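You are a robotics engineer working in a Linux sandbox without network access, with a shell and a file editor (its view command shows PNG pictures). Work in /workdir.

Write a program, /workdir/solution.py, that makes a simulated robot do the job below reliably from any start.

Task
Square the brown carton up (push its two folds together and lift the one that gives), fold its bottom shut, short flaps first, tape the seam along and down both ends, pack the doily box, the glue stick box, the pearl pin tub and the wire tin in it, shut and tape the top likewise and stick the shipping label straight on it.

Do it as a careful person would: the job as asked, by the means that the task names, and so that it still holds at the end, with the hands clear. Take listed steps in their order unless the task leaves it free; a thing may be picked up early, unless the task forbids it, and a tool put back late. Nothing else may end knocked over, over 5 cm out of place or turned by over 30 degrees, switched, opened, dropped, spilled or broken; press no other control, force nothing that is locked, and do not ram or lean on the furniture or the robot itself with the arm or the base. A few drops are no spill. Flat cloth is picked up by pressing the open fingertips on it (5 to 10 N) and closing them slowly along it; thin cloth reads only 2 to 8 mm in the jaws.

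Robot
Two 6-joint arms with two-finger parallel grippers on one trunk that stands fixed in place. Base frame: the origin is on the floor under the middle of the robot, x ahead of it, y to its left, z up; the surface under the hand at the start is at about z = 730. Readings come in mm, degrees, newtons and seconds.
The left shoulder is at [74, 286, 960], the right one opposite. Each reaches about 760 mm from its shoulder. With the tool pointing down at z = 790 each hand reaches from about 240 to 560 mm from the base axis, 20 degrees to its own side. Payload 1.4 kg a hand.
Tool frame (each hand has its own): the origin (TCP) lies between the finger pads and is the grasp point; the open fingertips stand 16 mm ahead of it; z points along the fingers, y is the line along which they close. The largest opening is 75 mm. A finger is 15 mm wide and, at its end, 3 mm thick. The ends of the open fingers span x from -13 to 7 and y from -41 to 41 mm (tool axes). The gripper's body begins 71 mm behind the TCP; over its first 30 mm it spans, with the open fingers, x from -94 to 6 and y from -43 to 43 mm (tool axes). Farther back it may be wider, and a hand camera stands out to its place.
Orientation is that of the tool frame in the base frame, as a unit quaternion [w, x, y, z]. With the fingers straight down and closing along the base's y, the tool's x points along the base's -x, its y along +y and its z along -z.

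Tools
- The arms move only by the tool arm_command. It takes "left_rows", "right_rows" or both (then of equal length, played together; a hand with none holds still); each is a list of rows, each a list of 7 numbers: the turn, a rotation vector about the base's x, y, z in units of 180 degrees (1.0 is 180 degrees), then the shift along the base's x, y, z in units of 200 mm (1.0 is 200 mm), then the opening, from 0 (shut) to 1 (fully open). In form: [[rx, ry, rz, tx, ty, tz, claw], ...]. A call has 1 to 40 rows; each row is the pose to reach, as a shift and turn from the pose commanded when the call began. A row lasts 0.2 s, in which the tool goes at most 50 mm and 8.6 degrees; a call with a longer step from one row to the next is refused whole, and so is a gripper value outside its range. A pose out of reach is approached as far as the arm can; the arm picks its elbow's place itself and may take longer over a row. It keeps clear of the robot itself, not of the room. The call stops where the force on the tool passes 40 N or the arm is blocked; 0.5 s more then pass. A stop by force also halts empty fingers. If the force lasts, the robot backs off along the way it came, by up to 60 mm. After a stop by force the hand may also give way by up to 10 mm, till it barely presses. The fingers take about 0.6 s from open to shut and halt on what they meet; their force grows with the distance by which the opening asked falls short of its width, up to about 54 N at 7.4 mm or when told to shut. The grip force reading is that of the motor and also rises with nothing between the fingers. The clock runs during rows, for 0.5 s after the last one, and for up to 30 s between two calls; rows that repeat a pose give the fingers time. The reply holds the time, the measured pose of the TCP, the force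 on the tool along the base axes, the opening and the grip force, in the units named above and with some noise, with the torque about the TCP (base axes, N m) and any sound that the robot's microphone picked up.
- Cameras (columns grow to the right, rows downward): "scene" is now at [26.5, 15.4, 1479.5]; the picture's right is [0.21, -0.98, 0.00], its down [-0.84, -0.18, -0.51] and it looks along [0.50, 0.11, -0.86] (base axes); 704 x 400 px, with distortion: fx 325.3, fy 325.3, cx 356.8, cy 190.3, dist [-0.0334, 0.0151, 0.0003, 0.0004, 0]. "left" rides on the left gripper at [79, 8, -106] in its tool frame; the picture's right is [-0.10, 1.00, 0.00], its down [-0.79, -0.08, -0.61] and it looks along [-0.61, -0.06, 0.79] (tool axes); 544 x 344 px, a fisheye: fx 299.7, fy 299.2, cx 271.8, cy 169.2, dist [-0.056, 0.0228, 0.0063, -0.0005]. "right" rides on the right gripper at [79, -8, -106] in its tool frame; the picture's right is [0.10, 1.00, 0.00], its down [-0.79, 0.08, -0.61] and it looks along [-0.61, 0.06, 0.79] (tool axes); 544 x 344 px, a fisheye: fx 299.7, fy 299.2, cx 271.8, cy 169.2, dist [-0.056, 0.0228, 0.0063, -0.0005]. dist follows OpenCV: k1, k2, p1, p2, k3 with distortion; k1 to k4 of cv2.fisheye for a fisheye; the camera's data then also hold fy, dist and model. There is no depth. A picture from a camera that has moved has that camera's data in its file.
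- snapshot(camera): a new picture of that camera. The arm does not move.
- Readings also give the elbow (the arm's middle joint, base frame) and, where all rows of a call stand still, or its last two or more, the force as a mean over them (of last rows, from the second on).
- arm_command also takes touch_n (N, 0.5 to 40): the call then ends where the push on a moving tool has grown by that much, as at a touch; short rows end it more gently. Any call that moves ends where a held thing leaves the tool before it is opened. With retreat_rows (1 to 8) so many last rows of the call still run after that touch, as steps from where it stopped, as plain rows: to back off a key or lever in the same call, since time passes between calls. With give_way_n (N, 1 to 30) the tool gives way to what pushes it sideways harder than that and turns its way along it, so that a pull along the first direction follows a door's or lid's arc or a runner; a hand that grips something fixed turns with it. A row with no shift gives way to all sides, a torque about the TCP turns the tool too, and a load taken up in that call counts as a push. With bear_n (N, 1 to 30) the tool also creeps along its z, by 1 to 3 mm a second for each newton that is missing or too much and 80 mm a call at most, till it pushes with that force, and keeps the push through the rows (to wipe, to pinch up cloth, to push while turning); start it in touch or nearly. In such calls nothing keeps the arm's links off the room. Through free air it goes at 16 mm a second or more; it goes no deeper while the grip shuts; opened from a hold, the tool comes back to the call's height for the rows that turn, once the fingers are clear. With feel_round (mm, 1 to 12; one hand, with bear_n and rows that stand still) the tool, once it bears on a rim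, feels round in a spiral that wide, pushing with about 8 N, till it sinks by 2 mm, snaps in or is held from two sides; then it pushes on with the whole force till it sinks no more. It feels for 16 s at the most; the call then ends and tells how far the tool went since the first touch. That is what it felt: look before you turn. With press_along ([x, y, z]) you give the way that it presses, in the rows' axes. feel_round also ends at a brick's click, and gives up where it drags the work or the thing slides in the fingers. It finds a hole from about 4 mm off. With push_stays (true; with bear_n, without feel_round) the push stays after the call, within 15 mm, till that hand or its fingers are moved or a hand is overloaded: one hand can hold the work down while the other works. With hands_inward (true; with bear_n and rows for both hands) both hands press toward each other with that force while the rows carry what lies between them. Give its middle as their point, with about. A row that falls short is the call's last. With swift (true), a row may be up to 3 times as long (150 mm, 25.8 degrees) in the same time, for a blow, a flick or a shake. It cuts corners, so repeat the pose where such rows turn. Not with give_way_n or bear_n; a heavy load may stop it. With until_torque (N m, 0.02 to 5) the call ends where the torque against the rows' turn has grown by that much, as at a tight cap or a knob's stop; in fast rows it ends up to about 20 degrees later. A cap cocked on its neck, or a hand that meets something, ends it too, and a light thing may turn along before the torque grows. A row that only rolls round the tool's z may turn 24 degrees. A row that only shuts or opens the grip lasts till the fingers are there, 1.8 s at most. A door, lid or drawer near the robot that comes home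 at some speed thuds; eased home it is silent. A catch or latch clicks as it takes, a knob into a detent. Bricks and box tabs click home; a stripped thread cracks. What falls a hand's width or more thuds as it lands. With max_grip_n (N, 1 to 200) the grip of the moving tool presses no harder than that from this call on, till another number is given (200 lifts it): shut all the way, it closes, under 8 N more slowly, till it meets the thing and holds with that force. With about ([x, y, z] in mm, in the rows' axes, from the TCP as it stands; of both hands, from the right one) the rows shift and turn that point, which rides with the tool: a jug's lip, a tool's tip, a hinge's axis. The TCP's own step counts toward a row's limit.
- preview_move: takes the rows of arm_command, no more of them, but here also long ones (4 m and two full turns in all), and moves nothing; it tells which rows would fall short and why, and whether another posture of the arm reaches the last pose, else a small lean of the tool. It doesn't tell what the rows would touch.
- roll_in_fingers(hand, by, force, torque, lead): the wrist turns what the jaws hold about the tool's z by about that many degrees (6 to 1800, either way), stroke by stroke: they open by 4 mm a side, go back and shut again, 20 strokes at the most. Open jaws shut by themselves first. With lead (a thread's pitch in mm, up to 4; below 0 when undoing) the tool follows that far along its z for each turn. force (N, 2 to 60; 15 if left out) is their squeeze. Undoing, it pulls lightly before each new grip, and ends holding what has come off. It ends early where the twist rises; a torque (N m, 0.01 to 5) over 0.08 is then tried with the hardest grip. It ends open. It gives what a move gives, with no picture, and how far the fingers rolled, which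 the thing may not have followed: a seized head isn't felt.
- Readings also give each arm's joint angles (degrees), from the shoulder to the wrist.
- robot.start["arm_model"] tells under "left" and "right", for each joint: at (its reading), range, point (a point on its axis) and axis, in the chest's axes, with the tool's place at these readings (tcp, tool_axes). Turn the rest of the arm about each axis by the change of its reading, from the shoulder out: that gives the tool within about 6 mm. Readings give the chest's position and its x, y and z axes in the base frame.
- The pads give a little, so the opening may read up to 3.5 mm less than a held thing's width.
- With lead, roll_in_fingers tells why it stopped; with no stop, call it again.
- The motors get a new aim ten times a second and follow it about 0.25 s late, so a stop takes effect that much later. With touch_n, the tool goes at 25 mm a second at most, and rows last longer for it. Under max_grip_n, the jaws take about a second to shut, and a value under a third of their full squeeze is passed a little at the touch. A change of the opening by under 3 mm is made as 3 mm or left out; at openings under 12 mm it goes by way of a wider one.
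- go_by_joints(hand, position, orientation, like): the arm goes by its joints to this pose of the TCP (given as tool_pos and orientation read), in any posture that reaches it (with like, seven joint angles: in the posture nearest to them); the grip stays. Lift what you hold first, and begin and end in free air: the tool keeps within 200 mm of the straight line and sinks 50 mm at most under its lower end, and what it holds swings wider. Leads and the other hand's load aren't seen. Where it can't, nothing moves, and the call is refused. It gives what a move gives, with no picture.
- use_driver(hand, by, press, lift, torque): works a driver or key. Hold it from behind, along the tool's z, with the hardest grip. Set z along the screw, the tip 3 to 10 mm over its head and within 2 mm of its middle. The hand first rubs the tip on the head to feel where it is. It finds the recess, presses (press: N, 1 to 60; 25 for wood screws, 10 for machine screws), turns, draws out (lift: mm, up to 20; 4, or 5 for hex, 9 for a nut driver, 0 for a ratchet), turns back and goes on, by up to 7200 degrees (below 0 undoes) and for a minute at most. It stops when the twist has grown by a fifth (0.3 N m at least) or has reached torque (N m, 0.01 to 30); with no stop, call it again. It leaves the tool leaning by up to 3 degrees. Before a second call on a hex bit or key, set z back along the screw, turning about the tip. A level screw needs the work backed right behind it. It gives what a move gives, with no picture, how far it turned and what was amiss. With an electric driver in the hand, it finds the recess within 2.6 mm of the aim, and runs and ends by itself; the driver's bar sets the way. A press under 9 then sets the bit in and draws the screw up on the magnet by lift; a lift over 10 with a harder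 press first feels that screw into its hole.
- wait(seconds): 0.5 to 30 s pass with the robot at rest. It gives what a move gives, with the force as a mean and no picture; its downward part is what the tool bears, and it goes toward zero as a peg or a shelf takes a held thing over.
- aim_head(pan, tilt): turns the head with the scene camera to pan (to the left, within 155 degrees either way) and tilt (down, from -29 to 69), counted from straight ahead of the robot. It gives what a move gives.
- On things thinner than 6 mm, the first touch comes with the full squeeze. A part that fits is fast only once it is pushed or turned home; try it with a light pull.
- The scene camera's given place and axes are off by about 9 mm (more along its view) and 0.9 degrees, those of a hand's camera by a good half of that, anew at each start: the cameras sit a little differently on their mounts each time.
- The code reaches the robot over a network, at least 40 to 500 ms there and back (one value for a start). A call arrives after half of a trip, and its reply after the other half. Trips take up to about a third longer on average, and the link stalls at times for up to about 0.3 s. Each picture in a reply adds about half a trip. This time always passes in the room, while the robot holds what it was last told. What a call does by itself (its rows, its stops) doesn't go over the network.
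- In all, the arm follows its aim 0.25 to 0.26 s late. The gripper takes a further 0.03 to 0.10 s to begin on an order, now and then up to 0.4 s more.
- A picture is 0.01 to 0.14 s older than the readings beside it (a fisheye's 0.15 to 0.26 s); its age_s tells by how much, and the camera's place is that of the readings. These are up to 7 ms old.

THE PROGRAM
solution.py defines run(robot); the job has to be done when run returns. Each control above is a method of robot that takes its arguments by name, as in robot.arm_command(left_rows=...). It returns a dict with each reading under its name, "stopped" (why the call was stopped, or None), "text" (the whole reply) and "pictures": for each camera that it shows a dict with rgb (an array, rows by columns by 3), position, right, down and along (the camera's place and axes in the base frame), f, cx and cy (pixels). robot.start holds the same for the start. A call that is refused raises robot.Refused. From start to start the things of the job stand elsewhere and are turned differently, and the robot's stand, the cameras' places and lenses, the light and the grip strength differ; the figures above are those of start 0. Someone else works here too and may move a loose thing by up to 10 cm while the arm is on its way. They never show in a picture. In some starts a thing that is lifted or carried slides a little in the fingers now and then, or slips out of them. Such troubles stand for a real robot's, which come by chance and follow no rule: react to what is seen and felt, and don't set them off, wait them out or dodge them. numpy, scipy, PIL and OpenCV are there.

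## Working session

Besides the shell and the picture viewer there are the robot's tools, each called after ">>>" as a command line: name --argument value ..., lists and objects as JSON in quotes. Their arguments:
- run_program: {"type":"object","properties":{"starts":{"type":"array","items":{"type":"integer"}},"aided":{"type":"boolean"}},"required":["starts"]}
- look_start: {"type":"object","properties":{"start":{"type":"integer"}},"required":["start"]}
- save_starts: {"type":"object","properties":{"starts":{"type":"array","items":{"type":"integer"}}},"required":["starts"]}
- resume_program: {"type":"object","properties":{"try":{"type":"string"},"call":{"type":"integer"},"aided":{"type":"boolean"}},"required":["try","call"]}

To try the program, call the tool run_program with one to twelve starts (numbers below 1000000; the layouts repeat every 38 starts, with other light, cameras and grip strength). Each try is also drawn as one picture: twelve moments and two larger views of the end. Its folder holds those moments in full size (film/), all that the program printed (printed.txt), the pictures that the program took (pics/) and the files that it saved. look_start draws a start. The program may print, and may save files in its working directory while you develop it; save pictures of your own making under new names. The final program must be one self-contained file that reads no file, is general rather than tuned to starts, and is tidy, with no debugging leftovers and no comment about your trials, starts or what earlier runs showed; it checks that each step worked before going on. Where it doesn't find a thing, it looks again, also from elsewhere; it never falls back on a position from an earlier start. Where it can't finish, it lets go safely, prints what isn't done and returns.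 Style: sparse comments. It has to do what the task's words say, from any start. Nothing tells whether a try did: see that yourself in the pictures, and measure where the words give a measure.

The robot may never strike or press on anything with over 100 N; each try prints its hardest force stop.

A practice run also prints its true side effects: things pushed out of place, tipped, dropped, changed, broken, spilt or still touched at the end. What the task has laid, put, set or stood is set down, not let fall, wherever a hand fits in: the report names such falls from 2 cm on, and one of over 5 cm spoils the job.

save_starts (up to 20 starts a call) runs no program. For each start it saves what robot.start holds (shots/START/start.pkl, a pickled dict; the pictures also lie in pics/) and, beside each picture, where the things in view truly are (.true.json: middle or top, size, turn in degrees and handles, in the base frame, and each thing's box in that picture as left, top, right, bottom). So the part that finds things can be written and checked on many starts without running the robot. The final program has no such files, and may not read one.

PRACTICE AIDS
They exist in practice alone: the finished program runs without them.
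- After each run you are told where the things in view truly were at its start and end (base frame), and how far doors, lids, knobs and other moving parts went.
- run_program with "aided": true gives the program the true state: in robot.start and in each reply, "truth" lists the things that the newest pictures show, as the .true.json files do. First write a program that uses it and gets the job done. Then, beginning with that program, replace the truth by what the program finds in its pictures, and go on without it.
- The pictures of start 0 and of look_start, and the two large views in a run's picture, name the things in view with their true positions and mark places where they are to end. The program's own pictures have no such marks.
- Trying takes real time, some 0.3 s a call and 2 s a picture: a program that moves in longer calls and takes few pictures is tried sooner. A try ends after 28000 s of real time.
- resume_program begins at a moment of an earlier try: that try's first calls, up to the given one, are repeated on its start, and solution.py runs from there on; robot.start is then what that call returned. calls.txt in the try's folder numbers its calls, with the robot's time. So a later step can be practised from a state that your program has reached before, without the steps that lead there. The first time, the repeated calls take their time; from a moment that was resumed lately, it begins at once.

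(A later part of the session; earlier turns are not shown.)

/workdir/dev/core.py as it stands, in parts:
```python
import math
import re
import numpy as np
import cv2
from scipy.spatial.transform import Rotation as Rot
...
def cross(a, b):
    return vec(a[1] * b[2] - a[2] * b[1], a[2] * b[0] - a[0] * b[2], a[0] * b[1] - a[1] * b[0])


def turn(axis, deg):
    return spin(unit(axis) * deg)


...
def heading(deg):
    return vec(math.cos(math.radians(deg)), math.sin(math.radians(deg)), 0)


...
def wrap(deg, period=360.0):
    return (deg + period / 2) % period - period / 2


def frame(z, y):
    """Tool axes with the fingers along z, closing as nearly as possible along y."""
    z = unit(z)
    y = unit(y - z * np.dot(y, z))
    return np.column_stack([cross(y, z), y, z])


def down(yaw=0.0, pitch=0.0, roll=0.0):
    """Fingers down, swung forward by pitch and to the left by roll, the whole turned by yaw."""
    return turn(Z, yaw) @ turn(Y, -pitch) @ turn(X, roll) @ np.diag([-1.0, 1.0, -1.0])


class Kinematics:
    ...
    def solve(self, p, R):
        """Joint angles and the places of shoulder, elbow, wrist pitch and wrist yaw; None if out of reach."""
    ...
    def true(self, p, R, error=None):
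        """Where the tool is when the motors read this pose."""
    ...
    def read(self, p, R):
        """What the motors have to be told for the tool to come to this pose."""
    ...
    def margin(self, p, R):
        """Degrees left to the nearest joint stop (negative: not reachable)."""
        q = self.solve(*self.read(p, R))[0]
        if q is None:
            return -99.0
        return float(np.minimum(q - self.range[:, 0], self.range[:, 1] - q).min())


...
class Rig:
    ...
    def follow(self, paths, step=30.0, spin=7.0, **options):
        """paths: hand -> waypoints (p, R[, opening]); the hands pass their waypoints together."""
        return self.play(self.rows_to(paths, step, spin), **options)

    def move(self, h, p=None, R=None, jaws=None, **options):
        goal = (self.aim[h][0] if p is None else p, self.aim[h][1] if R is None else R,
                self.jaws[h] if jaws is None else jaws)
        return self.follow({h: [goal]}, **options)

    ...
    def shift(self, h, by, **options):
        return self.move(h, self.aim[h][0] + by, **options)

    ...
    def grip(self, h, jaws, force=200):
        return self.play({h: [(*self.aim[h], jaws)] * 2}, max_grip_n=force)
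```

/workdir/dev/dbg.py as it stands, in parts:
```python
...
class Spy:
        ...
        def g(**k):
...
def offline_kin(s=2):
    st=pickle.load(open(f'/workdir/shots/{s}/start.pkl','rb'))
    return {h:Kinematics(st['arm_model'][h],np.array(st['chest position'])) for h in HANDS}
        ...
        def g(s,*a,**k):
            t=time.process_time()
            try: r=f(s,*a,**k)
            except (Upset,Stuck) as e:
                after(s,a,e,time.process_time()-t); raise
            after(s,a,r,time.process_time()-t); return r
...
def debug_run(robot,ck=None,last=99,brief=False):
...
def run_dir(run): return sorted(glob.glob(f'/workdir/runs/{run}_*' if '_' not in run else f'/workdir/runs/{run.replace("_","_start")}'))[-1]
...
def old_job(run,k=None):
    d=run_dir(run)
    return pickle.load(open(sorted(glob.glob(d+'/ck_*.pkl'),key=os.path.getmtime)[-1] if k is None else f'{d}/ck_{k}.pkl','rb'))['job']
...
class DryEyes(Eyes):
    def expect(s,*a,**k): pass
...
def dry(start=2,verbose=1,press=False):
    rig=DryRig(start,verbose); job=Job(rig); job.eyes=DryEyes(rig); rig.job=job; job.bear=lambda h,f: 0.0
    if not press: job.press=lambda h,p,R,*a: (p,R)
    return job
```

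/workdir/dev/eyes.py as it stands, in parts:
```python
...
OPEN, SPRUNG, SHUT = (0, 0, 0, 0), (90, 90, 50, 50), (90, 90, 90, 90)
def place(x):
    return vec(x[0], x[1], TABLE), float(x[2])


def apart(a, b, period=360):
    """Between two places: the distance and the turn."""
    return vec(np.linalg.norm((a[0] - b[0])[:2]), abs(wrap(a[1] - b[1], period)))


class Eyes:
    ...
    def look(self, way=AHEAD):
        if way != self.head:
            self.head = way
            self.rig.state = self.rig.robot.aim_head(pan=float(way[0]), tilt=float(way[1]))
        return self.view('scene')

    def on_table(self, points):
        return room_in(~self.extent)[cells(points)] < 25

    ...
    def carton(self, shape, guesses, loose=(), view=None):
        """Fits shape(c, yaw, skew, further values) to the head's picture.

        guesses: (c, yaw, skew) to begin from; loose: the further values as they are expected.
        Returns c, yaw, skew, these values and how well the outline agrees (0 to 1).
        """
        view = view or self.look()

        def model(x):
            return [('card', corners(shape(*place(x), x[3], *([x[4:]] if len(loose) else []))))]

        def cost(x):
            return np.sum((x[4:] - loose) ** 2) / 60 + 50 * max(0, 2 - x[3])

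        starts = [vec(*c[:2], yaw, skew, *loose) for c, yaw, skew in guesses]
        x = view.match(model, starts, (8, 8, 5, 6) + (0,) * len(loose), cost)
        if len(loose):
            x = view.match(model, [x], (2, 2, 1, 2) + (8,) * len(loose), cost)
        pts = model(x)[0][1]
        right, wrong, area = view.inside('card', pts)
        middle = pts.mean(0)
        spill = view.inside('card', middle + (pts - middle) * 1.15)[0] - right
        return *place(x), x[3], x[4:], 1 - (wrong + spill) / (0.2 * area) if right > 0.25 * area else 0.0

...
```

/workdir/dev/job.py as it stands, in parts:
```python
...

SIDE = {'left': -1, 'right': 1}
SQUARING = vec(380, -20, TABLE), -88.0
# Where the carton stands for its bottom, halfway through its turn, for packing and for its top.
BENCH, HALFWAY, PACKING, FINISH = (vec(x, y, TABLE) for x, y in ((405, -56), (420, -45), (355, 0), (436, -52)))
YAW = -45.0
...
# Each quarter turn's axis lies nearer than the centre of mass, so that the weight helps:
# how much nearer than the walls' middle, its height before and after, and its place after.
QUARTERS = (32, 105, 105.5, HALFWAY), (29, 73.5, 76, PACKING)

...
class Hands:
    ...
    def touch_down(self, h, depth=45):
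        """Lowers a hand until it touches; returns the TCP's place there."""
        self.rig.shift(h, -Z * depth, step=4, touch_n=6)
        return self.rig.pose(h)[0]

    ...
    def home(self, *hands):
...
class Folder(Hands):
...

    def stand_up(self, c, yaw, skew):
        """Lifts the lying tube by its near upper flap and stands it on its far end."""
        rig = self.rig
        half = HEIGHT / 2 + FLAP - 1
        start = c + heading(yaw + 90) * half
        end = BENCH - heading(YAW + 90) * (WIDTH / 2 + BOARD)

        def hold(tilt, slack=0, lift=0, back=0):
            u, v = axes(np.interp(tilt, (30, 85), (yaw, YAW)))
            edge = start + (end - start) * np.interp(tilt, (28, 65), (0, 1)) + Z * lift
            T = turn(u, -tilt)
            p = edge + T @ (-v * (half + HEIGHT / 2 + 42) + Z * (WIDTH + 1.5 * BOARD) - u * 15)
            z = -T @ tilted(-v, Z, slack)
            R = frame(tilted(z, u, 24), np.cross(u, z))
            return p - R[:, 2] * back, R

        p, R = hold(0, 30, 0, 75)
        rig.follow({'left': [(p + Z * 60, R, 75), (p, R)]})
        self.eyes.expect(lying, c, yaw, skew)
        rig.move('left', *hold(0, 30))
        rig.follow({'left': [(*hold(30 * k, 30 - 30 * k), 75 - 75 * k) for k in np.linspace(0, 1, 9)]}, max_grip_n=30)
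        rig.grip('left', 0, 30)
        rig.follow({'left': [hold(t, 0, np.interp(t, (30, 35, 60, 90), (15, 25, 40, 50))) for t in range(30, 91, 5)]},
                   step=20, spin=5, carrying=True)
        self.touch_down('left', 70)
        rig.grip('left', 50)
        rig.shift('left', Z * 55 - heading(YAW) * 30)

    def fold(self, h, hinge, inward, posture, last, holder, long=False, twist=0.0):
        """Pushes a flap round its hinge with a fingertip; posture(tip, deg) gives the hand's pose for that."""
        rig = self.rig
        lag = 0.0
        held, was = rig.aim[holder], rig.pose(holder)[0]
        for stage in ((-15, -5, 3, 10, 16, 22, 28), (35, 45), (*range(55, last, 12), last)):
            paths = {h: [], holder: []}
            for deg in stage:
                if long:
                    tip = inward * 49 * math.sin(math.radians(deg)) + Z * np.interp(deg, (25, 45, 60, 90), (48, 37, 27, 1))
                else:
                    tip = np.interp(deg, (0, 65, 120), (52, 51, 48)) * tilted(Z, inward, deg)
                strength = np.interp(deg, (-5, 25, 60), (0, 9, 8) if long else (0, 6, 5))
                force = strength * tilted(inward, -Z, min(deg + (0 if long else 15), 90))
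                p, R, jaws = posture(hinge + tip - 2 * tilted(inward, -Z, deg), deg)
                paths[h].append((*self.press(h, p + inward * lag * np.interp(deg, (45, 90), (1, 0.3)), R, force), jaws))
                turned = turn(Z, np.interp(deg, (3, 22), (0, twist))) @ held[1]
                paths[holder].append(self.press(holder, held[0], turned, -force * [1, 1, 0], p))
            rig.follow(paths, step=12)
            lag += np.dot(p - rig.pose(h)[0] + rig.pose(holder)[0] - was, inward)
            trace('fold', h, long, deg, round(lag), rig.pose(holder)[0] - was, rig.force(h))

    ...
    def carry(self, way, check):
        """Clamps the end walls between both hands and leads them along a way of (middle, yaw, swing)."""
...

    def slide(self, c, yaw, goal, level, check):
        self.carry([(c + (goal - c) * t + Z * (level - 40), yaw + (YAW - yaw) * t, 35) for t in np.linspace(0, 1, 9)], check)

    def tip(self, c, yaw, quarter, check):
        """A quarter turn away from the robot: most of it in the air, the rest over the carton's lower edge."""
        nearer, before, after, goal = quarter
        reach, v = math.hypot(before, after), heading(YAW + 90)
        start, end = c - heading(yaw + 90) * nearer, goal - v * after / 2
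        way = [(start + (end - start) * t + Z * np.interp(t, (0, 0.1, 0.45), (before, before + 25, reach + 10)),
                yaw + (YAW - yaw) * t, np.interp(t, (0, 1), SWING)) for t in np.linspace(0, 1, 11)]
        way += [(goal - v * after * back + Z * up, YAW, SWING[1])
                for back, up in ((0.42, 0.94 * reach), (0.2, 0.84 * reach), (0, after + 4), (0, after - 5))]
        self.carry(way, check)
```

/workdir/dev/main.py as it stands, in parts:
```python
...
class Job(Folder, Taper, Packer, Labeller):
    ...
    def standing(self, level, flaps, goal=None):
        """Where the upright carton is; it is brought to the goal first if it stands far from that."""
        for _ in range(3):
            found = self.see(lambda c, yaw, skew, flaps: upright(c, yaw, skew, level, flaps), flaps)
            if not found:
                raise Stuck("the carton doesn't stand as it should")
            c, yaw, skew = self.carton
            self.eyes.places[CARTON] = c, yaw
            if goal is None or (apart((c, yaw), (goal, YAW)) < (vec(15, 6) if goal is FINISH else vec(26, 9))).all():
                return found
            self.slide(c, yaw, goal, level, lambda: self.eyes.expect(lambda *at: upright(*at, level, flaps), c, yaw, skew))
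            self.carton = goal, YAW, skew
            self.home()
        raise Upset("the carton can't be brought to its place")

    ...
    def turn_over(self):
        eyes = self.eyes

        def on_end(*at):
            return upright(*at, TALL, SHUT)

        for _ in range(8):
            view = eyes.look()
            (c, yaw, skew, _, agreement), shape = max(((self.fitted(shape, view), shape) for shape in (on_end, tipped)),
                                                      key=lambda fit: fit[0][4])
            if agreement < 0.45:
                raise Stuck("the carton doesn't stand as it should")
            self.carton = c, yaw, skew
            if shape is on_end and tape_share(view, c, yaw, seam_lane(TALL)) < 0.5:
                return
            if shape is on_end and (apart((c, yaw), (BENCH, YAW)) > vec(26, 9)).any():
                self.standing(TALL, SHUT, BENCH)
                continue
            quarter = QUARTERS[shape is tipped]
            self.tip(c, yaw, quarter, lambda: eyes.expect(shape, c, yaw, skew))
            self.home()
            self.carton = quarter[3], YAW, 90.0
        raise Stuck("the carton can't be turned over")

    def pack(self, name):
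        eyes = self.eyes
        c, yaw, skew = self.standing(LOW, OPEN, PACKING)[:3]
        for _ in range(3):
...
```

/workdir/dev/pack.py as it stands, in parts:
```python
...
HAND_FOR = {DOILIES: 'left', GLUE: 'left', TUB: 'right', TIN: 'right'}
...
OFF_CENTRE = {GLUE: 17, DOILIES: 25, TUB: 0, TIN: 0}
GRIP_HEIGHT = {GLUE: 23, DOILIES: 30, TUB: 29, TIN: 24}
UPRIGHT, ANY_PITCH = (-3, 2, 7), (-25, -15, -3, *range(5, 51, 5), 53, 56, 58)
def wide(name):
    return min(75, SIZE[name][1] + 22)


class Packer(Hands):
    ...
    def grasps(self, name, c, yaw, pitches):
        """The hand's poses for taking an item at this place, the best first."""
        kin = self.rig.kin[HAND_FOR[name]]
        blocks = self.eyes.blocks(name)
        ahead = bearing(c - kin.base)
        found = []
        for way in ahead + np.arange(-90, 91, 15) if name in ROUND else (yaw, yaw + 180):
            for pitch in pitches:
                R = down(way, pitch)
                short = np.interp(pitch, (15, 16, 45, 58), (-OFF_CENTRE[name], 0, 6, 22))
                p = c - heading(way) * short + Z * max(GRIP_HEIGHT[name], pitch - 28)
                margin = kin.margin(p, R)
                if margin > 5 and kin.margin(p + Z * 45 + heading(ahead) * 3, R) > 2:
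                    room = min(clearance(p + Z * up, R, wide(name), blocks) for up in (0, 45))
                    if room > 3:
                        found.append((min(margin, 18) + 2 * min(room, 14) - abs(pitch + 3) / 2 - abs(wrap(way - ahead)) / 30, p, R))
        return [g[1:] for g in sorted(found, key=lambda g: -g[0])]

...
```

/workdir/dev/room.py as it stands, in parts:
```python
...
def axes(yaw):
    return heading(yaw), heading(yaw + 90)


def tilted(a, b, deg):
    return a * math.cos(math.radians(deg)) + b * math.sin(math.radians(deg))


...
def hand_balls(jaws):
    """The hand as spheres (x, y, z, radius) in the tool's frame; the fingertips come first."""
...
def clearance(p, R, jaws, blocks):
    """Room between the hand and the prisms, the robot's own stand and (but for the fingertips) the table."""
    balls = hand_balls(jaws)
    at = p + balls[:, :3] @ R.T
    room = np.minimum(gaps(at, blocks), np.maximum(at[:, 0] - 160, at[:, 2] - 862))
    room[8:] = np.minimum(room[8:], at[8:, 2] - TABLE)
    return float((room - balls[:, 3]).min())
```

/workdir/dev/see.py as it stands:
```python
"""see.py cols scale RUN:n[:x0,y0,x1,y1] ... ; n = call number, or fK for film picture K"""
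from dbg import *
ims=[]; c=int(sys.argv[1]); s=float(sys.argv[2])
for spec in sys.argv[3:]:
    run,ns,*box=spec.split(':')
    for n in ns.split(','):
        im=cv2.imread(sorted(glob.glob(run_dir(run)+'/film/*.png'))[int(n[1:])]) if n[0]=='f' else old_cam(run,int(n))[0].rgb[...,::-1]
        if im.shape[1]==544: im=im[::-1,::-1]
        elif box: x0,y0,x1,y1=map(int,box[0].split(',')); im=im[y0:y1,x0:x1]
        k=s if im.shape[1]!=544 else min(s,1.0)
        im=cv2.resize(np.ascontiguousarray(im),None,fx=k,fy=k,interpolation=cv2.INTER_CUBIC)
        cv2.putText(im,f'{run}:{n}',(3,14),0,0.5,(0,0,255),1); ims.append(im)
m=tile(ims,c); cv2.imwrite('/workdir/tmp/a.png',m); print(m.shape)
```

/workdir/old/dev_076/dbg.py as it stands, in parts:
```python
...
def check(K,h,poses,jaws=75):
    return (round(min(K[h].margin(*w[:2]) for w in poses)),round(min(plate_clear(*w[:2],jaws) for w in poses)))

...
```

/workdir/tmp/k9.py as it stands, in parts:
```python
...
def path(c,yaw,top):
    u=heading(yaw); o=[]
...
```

```bash
cd /workdir/dev; python - <<'E'
def sub(f,a,b,n=1):
    s=open(f).read(); assert s.count(a)>=1,(f,a); open(f,'w').write(s.replace(a,b) if n==0 else s.replace(a,b,n))
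sub('job.py','''# how much nearer than the walls' middle, its height before and after, and its place after.
QUARTERS = (32, 105, 105.5, HALFWAY), (29, 73.5, 76, PACKING)''','''# the carton's place, how much nearer than that the axis lies, its height before and after, and its place after.
QUARTERS = (BENCH, 32, 105, 105.5, HALFWAY), (HALFWAY + heading(YAW + 90) * 20, 29, 73.5, 76, PACKING)''')
sub('job.py','''    def slide(self, c, yaw, goal, level, check):
        self.carry([(c + (goal - c) * t + Z * (level - 40), yaw + (YAW - yaw) * t, 35) for t in np.linspace(0, 1, 9)], check)''',
'''    def slide(self, c, yaw, goal, height, check):
        """Pushes the carton over the table, clamped at this height."""
        def swing(at):
            return np.interp(at[0], (300, 400), (12, 35))

        way = [(c + (goal - c) * t + Z * height, yaw + (YAW - yaw) * t) for t in np.linspace(0, 1, 9)]
        self.carry([(at, way_yaw, swing(at)) for at, way_yaw in way], check)''')
sub('job.py',"nearer, before, after, goal = quarter","_, nearer, before, after, goal = quarter")
sub('main.py',"self.slide(c, yaw, goal, level, lambda","self.slide(c, yaw, goal, level - 40, lambda")
sub('main.py','''            if shape is on_end and (apart((c, yaw), (BENCH, YAW)) > vec(26, 9)).any():
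                self.standing(TALL, SHUT, BENCH)
                continue
            quarter = QUARTERS[shape is tipped]
            self.tip(c, yaw, quarter, lambda: eyes.expect(shape, c, yaw, skew))
            self.home()
            self.carton = quarter[3], YAW, 90.0
''','''            quarter = QUARTERS[shape is tipped]
            if (apart((c, yaw), (quarter[0], YAW)) > vec(26, 9)).any():
                self.slide(c, yaw, quarter[0], quarter[2], lambda: eyes.expect(shape, c, yaw, skew))
                self.carton = quarter[0], YAW, 90.0
            else:
                self.tip(c, yaw, quarter, lambda: eyes.expect(shape, c, yaw, skew))
                self.carton = quarter[4], YAW, 90.0
            self.home()
''')
sub('main.py',"for _ in range(8):\n            view = eyes.look()","for _ in range(10):\n            view = eyes.look()")
sub('eyes.py',"        return *place(x), x[3], x[4:], 1 - (wrong + spill) / (0.2 * area) if right > 0.25 * area else 0.0",
"        there = right > 0.25 * area and self.on_table(middle)\n        return *place(x), x[3], x[4:], 1 - (wrong + spill) / (0.2 * area) if there else 0.0")
E
cd ..; cat > solution.py <<'E'
import sys; sys.path.insert(0,'/workdir/dev')
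from dbg import *
def run(robot): debug_run(robot,'083/6')
E
```

```text
(no output)
```

>>> resume_program --try "083_start2" --call 205 --aided true

```text
start 2: the program ran to its end; ended at 593 s after 115 calls; force stops 0; side effects: none; picture: runs/090_start2/film.png
truly, at the start (base frame, mm): brown carton middle [386.0, 0.0, 732.0], turned -88.0 degrees; doily box middle [496.0, 194.0, 746.0], turned -64.0 degrees; brown carton inside top [347.0, -1.0, 803.0], turned -88.0 degrees; glue stick box middle [346.0, 247.0, 741.0], turned -36.0 degrees; pearl pin tub middle [630.0, -142.0, 747.0], turned 127.0 degrees; wire tin middle [788.0, -315.0, 743.0], turned 159.0 degrees; shipping label middle [539.0, 330.0, 805.0], turned -91.0 degrees; doily ruffle middle [202.0, 558.0, 769.0], turned -16.0 degrees; doily ruffle middle [285.0, 574.0, 769.0], turned 31.0 degrees; doily ruffle middle [186.0, 643.0, 769.0], turned -157.0 degrees; doily ruffle middle [268.0, 659.0, 769.0], turned -110.0 degrees; ribbon bow middle [390.0, 595.0, 762.0], turned 101.0 degrees; teal tape gun middle [497.0, -400.0, 759.0], turned 16.0 degrees; pick board middle [277.0, 617.0, 743.0], turned -79.0 degrees; doily ruffle middle [351.0, 675.0, 769.0], turned -63.0 degrees; brown carton right bottom flap middle [315.0, -173.0, 734.0], turned to -0.0 degrees (shut 90.0, open 0.0)
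truly, at the end (base frame, mm): brown carton middle [405.0, 62.0, 777.0], turned -43.0 degrees; doily box middle [329.0, 9.0, 753.0], turned -43.0 degrees; brown carton inside top [356.0, 9.0, 738.0], turned -43.0 degrees; glue stick box middle [373.0, 48.0, 748.0], turned -42.0 degrees; pearl pin tub middle [630.0, -142.0, 747.0], turned 127.0 degrees; wire tin middle [806.0, -322.0, 743.0], turned 150.0 degrees; shipping label middle [539.0, 330.0, 805.0], turned -91.0 degrees; doily ruffle middle [202.0, 558.0, 769.0], turned -16.0 degrees; doily ruffle middle [285.0, 574.0, 769.0], turned 31.0 degrees; ribbon bow middle [390.0, 595.0, 762.0], turned 101.0 degrees; doily ruffle middle [186.0, 643.0, 769.0], turned -157.0 degrees; doily ruffle middle [268.0, 659.0, 769.0], turned -110.0 degrees; pick board middle [277.0, 617.0, 743.0], turned -79.0 degrees; teal tape gun middle [519.0, -416.0, 759.0], turned 57.0 degrees; doily ruffle middle [351.0, 675.0, 769.0], turned -63.0 degrees; brown carton left top flap middle [283.0, 76.0, 855.0], turned to -0.8 degrees (shut 90.0, open 0.0)
truly, parts that move: brown carton right bottom flap turns from 90 (shut) to 0 (open) degrees: -0 at the start, -0 to 92.3 on the way, 89.7 at the end; brown carton left bottom flap turns from 90 (shut) to 0 (open) degrees: 90 at the start, 89.7 to 90 on the way, 89.7 at the end; brown carton right wall turns from 90 (shut) to 0 (open) degrees: 87.3 at the start, 87.3 to 87.3 on the way, 87.3 at the end; brown carton left wall turns from 90 (shut) to 0 (open) degrees: 87.3 at the start, 87.3 to 87.3 on the way, 87.3 at the end; brown carton front bottom flap turns from 90 (shut) to 0 (open) degrees: 90.3 at the start, 90 to 90.3 on the way, 90 at the end; brown carton back bottom flap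 turns from 90 (shut) to 0 (open) degrees: 90.3 at the start, 89.8 to 90.3 on the way, 89.8 at the end; brown carton back wall turns from 90 (shut) to 0 (open) degrees: 92.7 at the start, 92.7 to 92.8 on the way, 92.7 at the end; brown carton right top flap turns from 90 (shut) to 0 (open) degrees: -0 at the start, -0 to 1.5 on the way, 0.1 at the end
== 6 turning the carton over call 205 t0 | c[355, -88, 846] y-44 t90 bbf=90 btf=-2 fbf=90 lbf=90 lw=87 rbf=92
== 7 packing the glue stick box call 260 t489 | c[427, 101, 777] y-38 t90 bbf=90 fbf=90 lbf=90 lw=87 rbf=90
== 8 packing the doily box call 287 t539 | c[405, 62, 777] y-43 t90 bbf=90 fbf=90 lbf=90 lw=87 rbf=90 | glue -17,40,18 y1 t0
== 9 packing the wire tin call 305 t572 | c[405, 62, 777] y-43 t90 bbf=90 fbf=90 lbf=90 lw=87 rbf=90 | doily -23,-19,23 y0 t3 | glue -17,40,18 y1 t0
  #313 take:49<relocate:122 {'max_grip_n': 18} R [ 769.4 -312.6  760.5] F[0.2 0.3 0.2] o27.0  stopped in row 2 (right hand): the held thing left the tool; the commanded pose is now the measured one 
!! #314 Upset the wire tin isn't in the fingers take:51<relocate:122
!! #320 Stuck the wire tin can't be reached relocate:121<pack:192
STUCK in 9 packing the wire tin c[405, 62, 777] y-43 t90 bbf=90 fbf=90 lbf=90 lw=87 rbf=90 | doily -23,-19,23 y0 t3 | glue -17,40,18 y1 t0
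```

```bash
cd /workdir; grep -v "home:\|go:2" runs/090_start2/log.txt | cut -c1-180 | grep -v "agree 0.5" ; cd dev; python see.py 2 1 090:311,286,304
```

```text
== 6 turning the carton over call 205 t0 | c[355, -88, 846] y-44 t90 bbf=90 btf=-2 fbf=90 lbf=90 lw=87 rbf=92
@206 carton [409.8 -44.8] -44.1 skew 85.6 [] agree 0.79 err [ 2.6 -6. ] -0.1 -1.7 | c[355, -88, 846] y-44 t90 bbf=90 btf=-2 fbf=90 lbf=90 lw=87 rbf=92 0.0s
@208 expect [ 1.5  2.1 -0.3] c[355, -88, 846] y-44 t90 bbf=90 btf=-2 fbf=90 lbf=90 lw=87 rbf=92
@215 carton [450.2 -13.8] -39.8 skew 94.7 [] agree 0.82 err [ 4.2 -8.8] 0.2 7.4 | c[446, -5, 875] y-40 t180 bbf=90 fbf=90 lbf=90 lw=87 rbf=91 0.0s
@217 expect [-0.8  0.6  0. ] c[446, -5, 875] y-40 t180 bbf=90 fbf=90 lbf=90 lw=87 rbf=91
@224 carton [375.5  21. ] -42.8 skew 94.5 [] agree 0.84 err [ 3.5 -8. ] 0.2 7.2 | c[372, 29, 875] y-43 t180 bbf=90 fbf=90 lbf=90 lw=87 rbf=90 0.0s
@226 expect [ 0.  -0.2 -0.2] c[372, 29, 875] y-43 t180 bbf=90 fbf=90 lbf=90 lw=87 rbf=90
@233 carton [434.1 -31.6] -43.8 skew 94.9 [] agree 0.83 err [ 3.1 -8.6] -0.8 7.6 | c[431, -23, 875] y-43 t180 bbf=90 fbf=90 lbf=90 lw=87 rbf=90 0.0s
@235 expect [ 0.6  0.  -0.3] c[431, -23, 875] y-43 t180 bbf=90 fbf=90 lbf=90 lw=87 rbf=90
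@242 carton [251.  -64.8] 35.2 skew 78.0 [] agree -0.27 err [-69.  -34.8] 83.2 -9.3 | c[320, -30, 875] y-48 t180 bbf=90 fbf=90 lbf=90 lw=87 rbf=90 0.1s
@242 carton [ 242.5 -552.1] -46.4 skew 105.8 [] agree 0.00 err [ -77.5 -522.1] 1.6 18.5 | c[320, -30, 875] y-48 t180 bbf=90 fbf=90 lbf=90 lw=87 rbf=90 0.4s
@242 carton [322.  -38.2] -48.1 skew 94.9 [] agree 0.71 err [ 2.  -8.2] -0.1 7.6 | c[320, -30, 875] y-48 t180 bbf=90 fbf=90 lbf=90 lw=87 rbf=90 0.1s
@244 expect [0.  0.2 0.2] c[320, -30, 875] y-48 t180 bbf=90 fbf=90 lbf=90 lw=87 rbf=90
@251 carton [433.4 -33.9] -45.2 skew 94.5 [] agree 0.83 err [ 3.4 -8.9] -0.2 7.2 | c[430, -25, 875] y-45 t180 bbf=90 fbf=90 lbf=90 lw=87 rbf=90 0.0s
@253 expect [ 0.4  0.2 -0.5] c[430, -25, 875] y-45 t180 bbf=90 fbf=90 lbf=90 lw=87 rbf=90
@260 carton [388.8  37.8] -37.5 skew 90.4 [] agree 0.77 err [ 3.2 -4.7] 0.5 -2.3 | c[427, 101, 777] y-38 t90 bbf=90 fbf=90 lbf=90 lw=87 rbf=90 0.1s
@260 carton [416.5  67.5] -36.1 skew 88.5 [] agree 0.68 err [31.  25.1] 1.9 -4.2 | c[427, 101, 777] y-38 t90 bbf=90 fbf=90 lbf=90 lw=87 rbf=90 0.1s
== 7 packing the glue stick box call 260 t489 | c[427, 101, 777] y-38 t90 bbf=90 fbf=90 lbf=90 lw=87 rbf=90
@261 carton [392.2  38.4] -38.4 skew 92.5 [1.2 3.8 4.  5. ] agree 0.87 err [ 6.6 -4.1] -0.4 -0.2 | c[427, 101, 777] y-38 t90 bbf=90 fbf=90 lbf=90 lw=87 rbf=90 0.2s
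@263 expect [-1.3 -0.8  0.2] c[427, 101, 777] y-38 t90 bbf=90 fbf=90 lbf=90 lw=87 rbf=90
@270 carton [365.8   2.8] -42.9 skew 92.1 [ 1.  8.  0. 16.] agree 0.87 err [ 7.2 -4.5] 0.1 -0.6 | c[405, 62, 777] y-43 t90 bbf=90 fbf=90 lbf=90 lw=87 rbf=90 0.1s
@271 locate glue stick box worth 0.92 [350.1 242.2 143.4] err [ 4.1 -4.8] -0.6 0.0s
  #272 take:41<pack:195  L [359.1 239.8 806.6] F[-0.5  0.3  1.2] o75.0   
  #273 view:35<confirm:102 {'seconds': 0.5} L [359.  239.8 806.6] F[ 0.2 -1.   0.5] o75.0 R [ 275.9 -441.5  993.8] F[ 1.1 -0.1  0.6] o0.0   
@274 confirm glue stick box  err [ 5.  -3.2] -0.5
  #275 take:46<pack:195 {'touch_n': 12} L [355.9 241.7 761. ] F[-0.5  0.   0.8] o61.9   
  #276 take:49<pack:195 {'max_grip_n': 18} L [356.1 242.5 760.4] F[-0.1 -0.3 -0.2] o39.3   
  #277 take:55<pack:195  L [356.5 241.3 786.5] F[ 0.5  0.2 -0.6] o39.3   
  #278 stow:146<pack:196  L [365.2  20.5 954. ] F[-3.   3.3 -1.2] o39.3   
@279 expect [-2.2 -1.5  1.3] c[405, 62, 777] y-43 t90 bbf=90 fbf=90 lbf=90 lw=87 rbf=90
  #280 stow:148<pack:196  L [380.1  37.4 822.6] F[ 2.4 -2.4 -0.6] o39.3   
  #281 stow:150<pack:196 {'touch_n': 8} L [387.5  43.6 775.8] F[ 3.2 -4.2  3.4] o39.3   
  #282 stow:154<pack:196 {'max_grip_n': 200} L [387.4  44.4 774.9] F[-0.8  0.8  1.4] o48.3   
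  #283 stow:156<pack:196  L [365.2  21.6 953. ] F[-2.4  1.1 -1.6] o48.3   
  #284 packed:161<pack:197  L [340.5  44.6 948.3] F[-0.5 -1.6  0. ] o75.0   
  #285 view:35<packed:162 {'seconds': 0.5} L [340.5  44.6 948.3] F[ 0.6 -1.2  0.4] o75.0 R [ 275.8 -441.3  993.7] F[-0.2  0.1  0.2] o0.0   
@286 packed True 0.1s
== 8 packing the doily box call 287 t539 | c[405, 62, 777] y-43 t90 bbf=90 fbf=90 lbf=90 lw=87 rbf=90 | glue -17,40,18 y1 t0
@288 carton [365.1   2.2] -42.8 skew 92.1 [2.  3.8 2.5 5.2] agree 0.87 err [ 6.5 -5.1] 0.2 -0.6 | c[405, 62, 777] y-43 t90 bbf=90 fbf=90 lbf=90 lw=87 rbf=90 0.2s
@289 locate doily box worth 0.97 [500.6 187.6 -63.8] err [ 4.6 -6.4] 0.2 0.0s
  #290 take:41<pack:195  L [506.2 175.  813.4] F[-0.3  0.5  0.8] o75.0   
  #291 view:35<confirm:102 {'seconds': 0.5} L [506.2 175.  813.4] F[ 0.7 -0.9  0.5] o75.0 R [ 275.8 -441.4  993.8] F[ 0.9  0.4 -0.8] o0.0   
@292 confirm doily box  err [ 5. -3.] 0.2
  #293 take:46<pack:195 {'touch_n': 12} L [511.  179.1 766.7] F[-0.7  0.3  0.6] o75.0   
  #294 take:49<pack:195 {'max_grip_n': 18} L [510.3 179.3 765.3] F[-0.7  0.5 -0.3] o52.8   
  #295 take:55<pack:195  L [509.1 178.5 791. ] F[-2.5  0.6 -0.1] o52.8   
  #296 stow:146<pack:196  L [367.8  15.3 962.6] F[-3.6  3.2 -1.3] o52.8   
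@297 expect [-1.1 -0.6  0.6] c[405, 62, 777] y-43 t90 bbf=90 fbf=90 lbf=90 lw=87 rbf=90
  #298 stow:148<pack:196  L [358.2   8.3 827.1] F[-3.9  4.1 -0.3] o52.8   
  #299 stow:150<pack:196 {'touch_n': 8} L [354.1   5.4 778.1] F[ 0.7 -0.5  0.1] o52.8   
  #300 stow:154<pack:196 {'max_grip_n': 200} L [354.    5.1 778.1] F[ 0.6 -0.7  1.3] o61.8   
  #301 stow:156<pack:196  L [368.1  18.7 959.7] F[-0.7 -0.6 -0.6] o61.8   
  #302 packed:161<pack:197  L [339.9  45.5 946.5] F[ 1.8 -0.5  0.4] o74.9   
  #303 view:35<packed:162 {'seconds': 0.5} L [339.9  45.5 946.5] F[ 1.3 -0.2 -0.1] o74.9 R [ 275.9 -441.4  993.8] F[ 0.3 -0.8 -0.1] o0.0   
@304 packed True 0.1s
== 9 packing the wire tin call 305 t572 | c[405, 62, 777] y-43 t90 bbf=90 fbf=90 lbf=90 lw=87 rbf=90 | doily -23,-19,23 y0 t3 | glue -17,40,18 y1 t0
@306 carton [365.1   2.3] -42.8 skew 92.0 [1.  3.8 2.  5.5] agree 0.87 err [ 6.5 -5. ] 0.2 -0.7 | c[405, 62, 777] y-43 t90 bbf=90 fbf=90 lbf=90 lw=87 rbf=90 0.2s
@307 locate wire tin worth 0.86 [ 790.3 -325.5    0. ] err [  2.3 -10.5] 0.0 0.0s
@308 locate wire tin worth 0.86 [ 789.7 -325.6    0. ] err [  1.7 -10.6] 0.0 0.0s
  #309 take:41<relocate:122  R [ 772.2 -312.8  809.1] F[-5.  -0.5  1.9] o75.0   
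  #310 view:35<confirm:102 {'seconds': 0.5} L [ 273.2  401.5 1000.5] F[-0.5 -1.  -1.2] o74.9 R [ 772.2 -312.9  809.2] F[-2.3 -0.3  0.7] o75.0   
@311 confirm wire tin  err [  1.6 -10.1] 0.0
  #312 take:46<relocate:122 {'touch_n': 12} R [ 769.5 -311.9  761.9] F[ 7.2 -0.2 -2. ] o75.0   
  #313 take:49<relocate:122 {'max_grip_n': 18} R [ 769.4 -312.6  760.5] F[0.2 0.3 0.2] o27.0  stopped in row 2 (right hand): the held thing left the tool; the commanded pose is now
  #314 take:49<relocate:122 {'max_grip_n': 18} R [ 769.1 -310.6  766.4] F[ 2.3 -0.2 -1.2] o12.2   
!! #314 Upset the wire tin isn't in the fingers take:51<relocate:122
  #315 withdraw:35<attempt:17 {'max_grip_n': 200} L [ 273.   399.8 1002.9] F[-0.8  0.8 -1.1] o74.9 R [ 768.5 -310.1  764.8] F[ 3.  -0.2 -0.4] o23.9   
  #316 withdraw:36<attempt:17  L [ 273.1  399.8 1002.9] F[-0.9  0.  -0.3] o74.9 R [ 748.7 -305.9  807.6] F[ 3.9 -0.2  1. ] o23.9   
@318 carton [366.    2.6] -42.8 skew 92.0 [ 0.   5.   0.  10.8] agree 0.86 err [ 7.4 -4.7] 0.2 -0.7 | c[405, 62, 777] y-43 t90 bbf=90 fbf=90 lbf=90 lw=87 rbf=90 0.1s
@319 locate wire tin worth 0.86 [ 808.5 -332.3    0. ] err [  2.5 -10.3] 0.0 0.0s
@320 locate wire tin worth 0.86 [ 809.5 -332.6    0. ] err [  3.5 -10.6] 0.0 0.0s
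!! #320 Stuck the wire tin can't be reached relocate:121<pack:192
STUCK in 9 packing the wire tin c[405, 62, 777] y-43 t90 bbf=90 fbf=90 lbf=90 lw=87 rbf=90 | doily -23,-19,23 y0 t3 | glue -17,40,18 y1 t0
(688, 1088, 3)
```

```bash
cd /workdir; grep -E "^  #(21[6-9]|22[0-2]|23[4-9]|240|25[2-8]) " runs/090_start2/log.txt | cut -c1-150; echo; grep -E "^  #" runs/089_start2/log.txt | cut -c1-150
```

```text
  #216 go:269<carry:275  L [324.6  63.  977.8] F[0.4 0.8 0.1] o0.0 R [ 523.9 -132.   979.6] F[0.9 0.4 1.1] o0.0   
  #218 go:269<carry:277  L [331.5  61.  809.9] F[-1.1 -0.2  1.2] o0.0 R [ 515.7 -127.3  810.2] F[-1.6 -0.8  1.2] o0.0   
  #219 go:269<carry:278  L [347.7  42.4 813.5] F[-9.2  8.9  1.6] o0.0 R [ 499.2 -113.7  809.9] F[ 6.4 -6.1  0.6] o0.0   
  #220 go:269<carry:279  L [281.1  86.  815.8] F[-12.3   7.5   4.2] o0.0 R [430.8 -66.2 815.9] F[ 3.9 -8.1  1.1] o0.0   
  #221 go:269<carry:280  L [264.3 101.  809.7] F[ 0.7 -0.2 -0.7] o0.0 R [447.9 -86.6 812. ] F[-2.5 -0.9  0.8] o0.0   
  #222 go:269<carry:281  L [261.5 105.  975.2] F[-1.  -0.2 -1.5] o0.0 R [454.2 -91.9 984.3] F[-4.  -0.5 -1.8] o0.0   
  #234 go:269<carry:275  L [315.9  54.9 978.2] F[-1.3  1.8 -1.4] o0.0 R [ 500.6 -157.7  982.5] F[-0.3 -0.5  2. ] o0.0   
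  #236 go:269<carry:277  L [319.1  49.8 808.1] F[-0.3 -0.3  0.9] o0.0 R [ 491.8 -148.8  809.3] F[-1.7 -0.2  2.2] o0.0   
  #237 go:269<carry:278  L [335.4  32.2 813.5] F[-9.8  8.8 -0.7] o0.0 R [ 475.2 -136.1  809.5] F[ 6.6 -6.1 -0.6] o0.0   
  #238 go:269<carry:279  L [278.6  83.1 818.9] F[-9.3  4.2  3.7] o0.0 R [429.8 -67.3 817. ] F[ 5.7 -6.6  2.4] o0.0   
  #239 go:269<carry:280  L [264.3 100.5 811.2] F[ 1.3  0.3 -1.5] o0.0 R [446.9 -88.2 813.3] F[-2.8 -0.2  0.2] o0.0   
  #240 go:269<carry:281  L [263.  105.7 977.2] F[ 0.  -0.5  0.1] o0.0 R [449.7 -92.2 980.6] F[ 0.5  0.1 -0.7] o0.0   
  #252 go:269<carry:275  L [314.9  53.  977.1] F[ 0.3  1.7 -1.8] o0.0 R [ 494.  -159.7  981.5] F[-1.2  0.3  1.2] o0.0   
  #254 go:269<carry:277  L [319.5  52.1 812. ] F[ 0.5 -0.4  1.2] o0.0 R [ 488.5 -155.3  809.9] F[-0.1 -0.1  1.7] o0.0   
  #255 go:269<carry:278  L [336.5  32.3 813.8] F[-4.3  4.1 -2.1] o0.0 R [ 472.5 -139.5  809.3] F[ 6.7 -6.4  0.8] o0.0   
  #256 go:269<carry:279  L [280.   84.4 821.2] F[-7.8  4.8  4.4] o0.0 R [431.3 -65.3 822.2] F[ 6.8 -7.1  8.9] o0.0   
  #257 go:269<carry:280  L [263.4 101.7 810.4] F[-0.2 -0.9 -1.6] o0.0 R [438.9 -80.9 820.8] F[-3.6  0.4  5.4] o0.0   
  #258 go:269<carry:281  L [265.3 105.5 975.9] F[ 0.4  0.6 -1.7] o0.0 R [450.6 -91.8 982.8] F[3.9 1.1 0.9] o0.0   

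  #206 go:269<carry:275  L [325.2  63.9 977.6] F[-1.4  1.5 -0.1] o0.0 R [ 506.2 -148.2  985.4] F[-0.6 -1.2  1.5] o0.0   
  #207 go:269<carry:277  L [331.6  60.9 809.2] F[0.1 0.  2.5] o0.0 R [ 499.8 -142.5  814.7] F[-1.2 -0.7  1.8] o0.0   
  #208 go:269<carry:278  L [346.4  41.9 812.4] F[-6.6  7.5  1.2] o0.0 R [ 483.1 -128.4  815.1] F[ 6.3 -7.1  1.6] o0.0   
  #209 go:269<carry:279  L [283.7  90.  811.1] F[-8.   4.5  0.6] o0.0 R [428.2 -67.  820.8] F[ 6.9 -6.   1.2] o0.0   
  #211 go:269<carry:280  L [266.4 104.4 808.8] F[ 0.  0. -1.] o0.0 R [446.3 -85.8 817.9] F[-3.1  0.3 -0.1] o0.0   
  #212 go:269<carry:281  L [263.  107.3 974.4] F[ 0.4  0.4 -1.3] o0.0 R [452.7 -92.4 989.1] F[0.3 0.1 0. ] o0.0   
```

View /workdir/tmp/a.png

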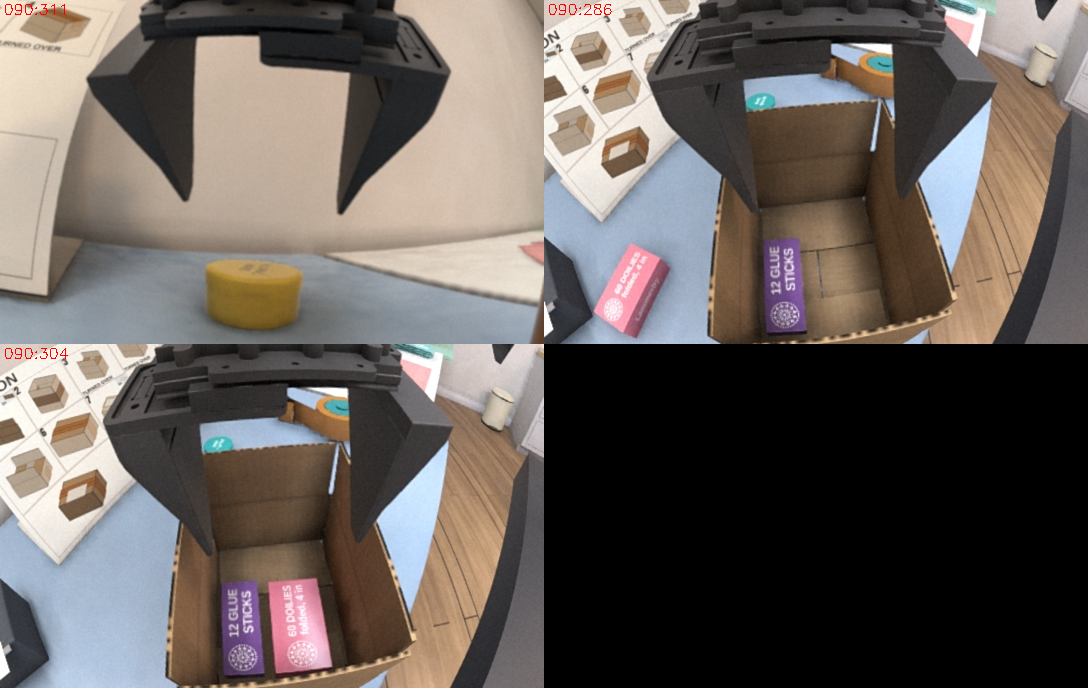

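```bash
cd /workdir; cat > tmp/t_reach.py <<'E'
import sys; sys.path.insert(0,'/workdir/dev')
from dbg import *
rs=[]
for s in range(38):
    T={}
    for f in glob.glob(f'/workdir/shots/{s}/pics/*.true.json'):
        d=json.load(open(f)); d=d if isinstance(d,list) else d.get('things',d)
        for t in d: T[t['name']]=t
    o=[]
    for n in SIZE:
        if n in T: c=T[n].get('centre') or T[n].get('middle'); o.append(round(math.hypot(c[0]-60,c[1]-(300 if HAND_FOR[n]=='left' else -300))))
        else: o.append(0)
    rs.append(o)
rs=np.array(rs)
for k,n in enumerate(SIZE): print(n,sorted([(r,s) for s,r in enumerate(rs[:,k].tolist())])[::-1][:9])
K=offline_kin(2)['right']; print(K.range)
for pitch in (45,50,54,58,62,66):
    R=down(0,pitch); balls=hand_balls(75); low=((balls[:,:3]@R.T)[:,2]-balls[:,3])
    z=730+max(24,4-low.min())
    o=[]
    for m in (5,2,0.2):
        r=600
        while K.margin(vec(60+r+1,-300,z),R)>m: r+=1
        o.append(r)
    print(pitch,'z',round(z-730),o,'tip ahead',round(16*math.sin(math.radians(pitch))),'tip z',round(z-730-16*math.cos(math.radians(pitch))),K.solve(vec(60+o[0],-300,z),R)[0])
job=old_job('090',9); k=job.rig.kin['right']; print(k.error)
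print(pickle.load(open(run_dir('090')+'/views.pkl','rb'))[311]['hands']['right'])
print(job.grasps(TIN,vec(789.7,-325.6,730),0,ANY_PITCH)[:3])
E
python tmp/t_reach.py; grep -n "tin\b\|TIN" old/dev_076/pack.py | head
```

```text
doily box [(620, 3), (559, 14), (479, 25), (462, 24), (449, 2), (435, 37), (415, 5), (414, 9), (411, 12)]
glue stick box [(667, 3), (586, 14), (458, 30), (458, 13), (444, 28), (432, 37), (427, 26), (347, 6), (340, 25)]
pearl pin tub [(714, 1), (643, 6), (640, 28), (634, 13), (630, 35), (611, 16), (600, 26), (591, 2), (588, 25)]
wire tin [(728, 2), (720, 26), (716, 16), (710, 25), (703, 35), (699, 37), (695, 6), (652, 8), (648, 21)]
[[-148.  173.]
 [ -88.  118.]
 [   2.  175.]
 [ -88.   88.]
 [   2.  178.]
 [-118.  118.]]
45 z 24 [675, 675, 675] tip ahead 11 tip z 13 [ 0.  89.5 16.  29.5 90.   0. ]
50 z 24 [691, 691, 691] tip ahead 12 tip z 14 [ 0.  88.9 20.1 21.  90.   0. ]
54 z 24 [704, 704, 704] tip ahead 13 tip z 15 [ 0.  92.8 14.8 18.5 90.   0. ]
58 z 25 [715, 715, 715] tip ahead 14 tip z 16 [ 0.  93.  16.8 12.2 90.   0. ]
62 z 35 [725, 725, 725] tip ahead 14 tip z 27 [ 0.  91.4 20.8  5.8 90.   0. ]
66 z 45 [735, 735, 735] tip ahead 15 tip z 38 [ 0.  92.3 19.9  1.8 90.   0. ]
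[-0.3 -0.   0.1  1.5  1.7 -0.2  7.1  0.7  2.1 -0.2 -0.5  0.1]
(array([ 770.4, -319.6,  800.8]), array([[-0.5,  0.3,  0.8],
       [ 0.2,  1. , -0.2],
       [-0.8, -0. , -0.5]]), 75.0)
[(array([ 768.7, -319.2,  760. ]), array([[-0.5,  0.3,  0.8],
       [ 0.2,  1. , -0.2],
       [-0.8,  0. , -0.5]]))]
3:HAND_FOR = {DOILIES: 'left', GLUE: 'left', TUB: 'right', TIN: 'right'}
6:       TIN: (-62, -16, FLOOR + 32, -4, -3), TUB: (-4, -16, FLOOR + 32, -2, -3)}
7:OFF_CENTRE = {GLUE: 17, DOILIES: 25, TUB: 0, TIN: 0}
8:GRIP_HEIGHT = {GLUE: 23, DOILIES: 30, TUB: 29, TIN: 24}
```

```bash
cd /workdir/dev; python - <<'E'
def sub(f,a,b,n=1):
    s=open(f).read(); assert s.count(a)>=1,(f,a); open(f,'w').write(s.replace(a,b) if n==0 else s.replace(a,b,n))
s=open('pack.py').read()
a=s.index("        for way in ahead + np.arange(-90"); b=s.index("        return [g[1:] for g in sorted(found")
s=s[:a]+'''        for way, pitch in product(ahead + np.arange(-90, 91, 15) if name in ROUND else (yaw, yaw + 180), pitches):
            R = down(way, pitch)
            for short in (2, 7, 12, 16) if pitch > 15 else (-OFF_CENTRE[name],):
                p = c - heading(way) * short + Z * max(GRIP_HEIGHT[name], pitch - 31)
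                margin = kin.margin(p, R)
                if margin > 5 and kin.margin(p + Z * 45, R) > 2:
                    room = min(clearance(p + Z * up, R, wide(name), blocks) for up in (0, 45))
                    if room > 3:
                        found.append((min(margin, 18) + 2 * min(room, 14) - abs(pitch + 3) / 2 - abs(wrap(way - ahead)) / 30
                                      - 2.5 * max(0, short - 2), p, R))
                    break
'''+s[b:]
open('pack.py','w').write(s)
sub('core.py','import re\n','import re\nfrom itertools import product\n')
s=open('job.py').read()
a=s.index("    def stand_up("); b=s.index("    def fold(")
s=s[:a]+'''    def stand_up(self, h, c, yaw, level, goal, check):
        """Lifts the lying carton by its near upper flap and stands it on its far end, with the upper hinges at this level."""
        rig = self.rig
        start = c + heading(yaw + 90) * (level - HEIGHT / 2)
        end = goal - heading(YAW + 90) * (WIDTH / 2 + BOARD)

        def hold(tilt, slack=0, lift=0, back=0):
            u, v = axes(np.interp(tilt, (30, 85), (yaw, YAW)))
            edge = start + (end - start) * np.interp(tilt, (28, 65), (0, 1)) + Z * lift
            T = turn(u, -tilt)
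            p = edge + T @ (-v * (level + 41) + Z * (WIDTH + 1.5 * BOARD) + u * SIDE[h] * 15)
            z = -T @ tilted(-v, Z, slack)
            R = frame(tilted(z, u, LEAN[h]), np.cross(u, z))
            return p - R[:, 2] * back, R

        p, R = hold(0, 30, 0, 75)
        rig.follow({h: [(p + Z * 60, R, 75), (p, R)]})
        check()
        rig.move(h, *hold(0, 30))
        rig.follow({h: [(*hold(30 * k, 30 - 30 * k), 75 - 75 * k) for k in np.linspace(0, 1, 9)]}, max_grip_n=30)
        rig.grip(h, 0, 30)
        rig.follow({h: [hold(t, 0, np.interp(t, (30, 35, 60, 90), (15, 25, 40, 50))) for t in range(30, 91, 5)]},
                   step=20, spin=5, carrying=True)
        self.touch_down(h, 70)
        rig.grip(h, 50)
        rig.shift(h, Z * 55 + heading(YAW) * SIDE[h] * 30)

'''+s[b:]
s=s.replace("SIDE = {'left': -1, 'right': 1}\n","SIDE = {'left': -1, 'right': 1}\nLEAN = {'left': 24, 'right': 0}\n")
open('job.py','w').write(s)
E
cat > ../tmp/t_flip2.py <<'E'
import sys; sys.path.insert(0,'/workdir/dev')
from dbg import *
v=heading(YAW+90)
for h,lean in (('right',-15),('right',-8),('right',0),('right',10),('left',24),('left',40)):
  LEAN[h]=lean; o=''
  for c in (HALFWAY+v*0,HALFWAY+v*25):
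    W=[]
    for d,dy in (((0,0,0),0),((15,15,0),8),((-15,15,0),-8),((15,-15,0),-8),((-15,-15,0),8),((-15,-15,0),-8),((15,15,0),-8)):
        job=dry(verbose=0,press=True); job.touch_down=lambda h,d: job.rig.shift(h,-Z*50)
        job.stand_up(h,c+d,YAW+dy,LOW,PACKING,lambda:0)
        W.append(job.rig.worst)
    o+=f'{np.round(W[0])} {np.round(np.min(W,0))} | '
  print(h,lean,o)
E
python ../tmp/t_flip2.py
```

```text
right -15 [-99. -99.  74.] [-99. -99.  64.] | [-99. -99.  81.] [-99. -99.  66.] | 
right -8 [-99. -99.  67.] [-99. -99.  60.] | [-99. -99.  74.] [-99. -99.  61.] | 
right 0 [-99. -99.  62.] [-99. -99.  55.] | [-99. -99.  68.] [-99. -99.  55.] | 
right 10 [ -9. 233.  58.] [ -9. 233.  46.] | [ -9. 233.  59.] [ -9. 233.  56.] | 
left 24 [-99. -99.  41.] [-99. -99.  23.] | [-11.  62.  42.] [-99. -99.  40.] | 
left 40 [22. 52. 29.] [ 4. 11. 19.] | [23. 80. 30.] [18. 38. 30.] | 
```

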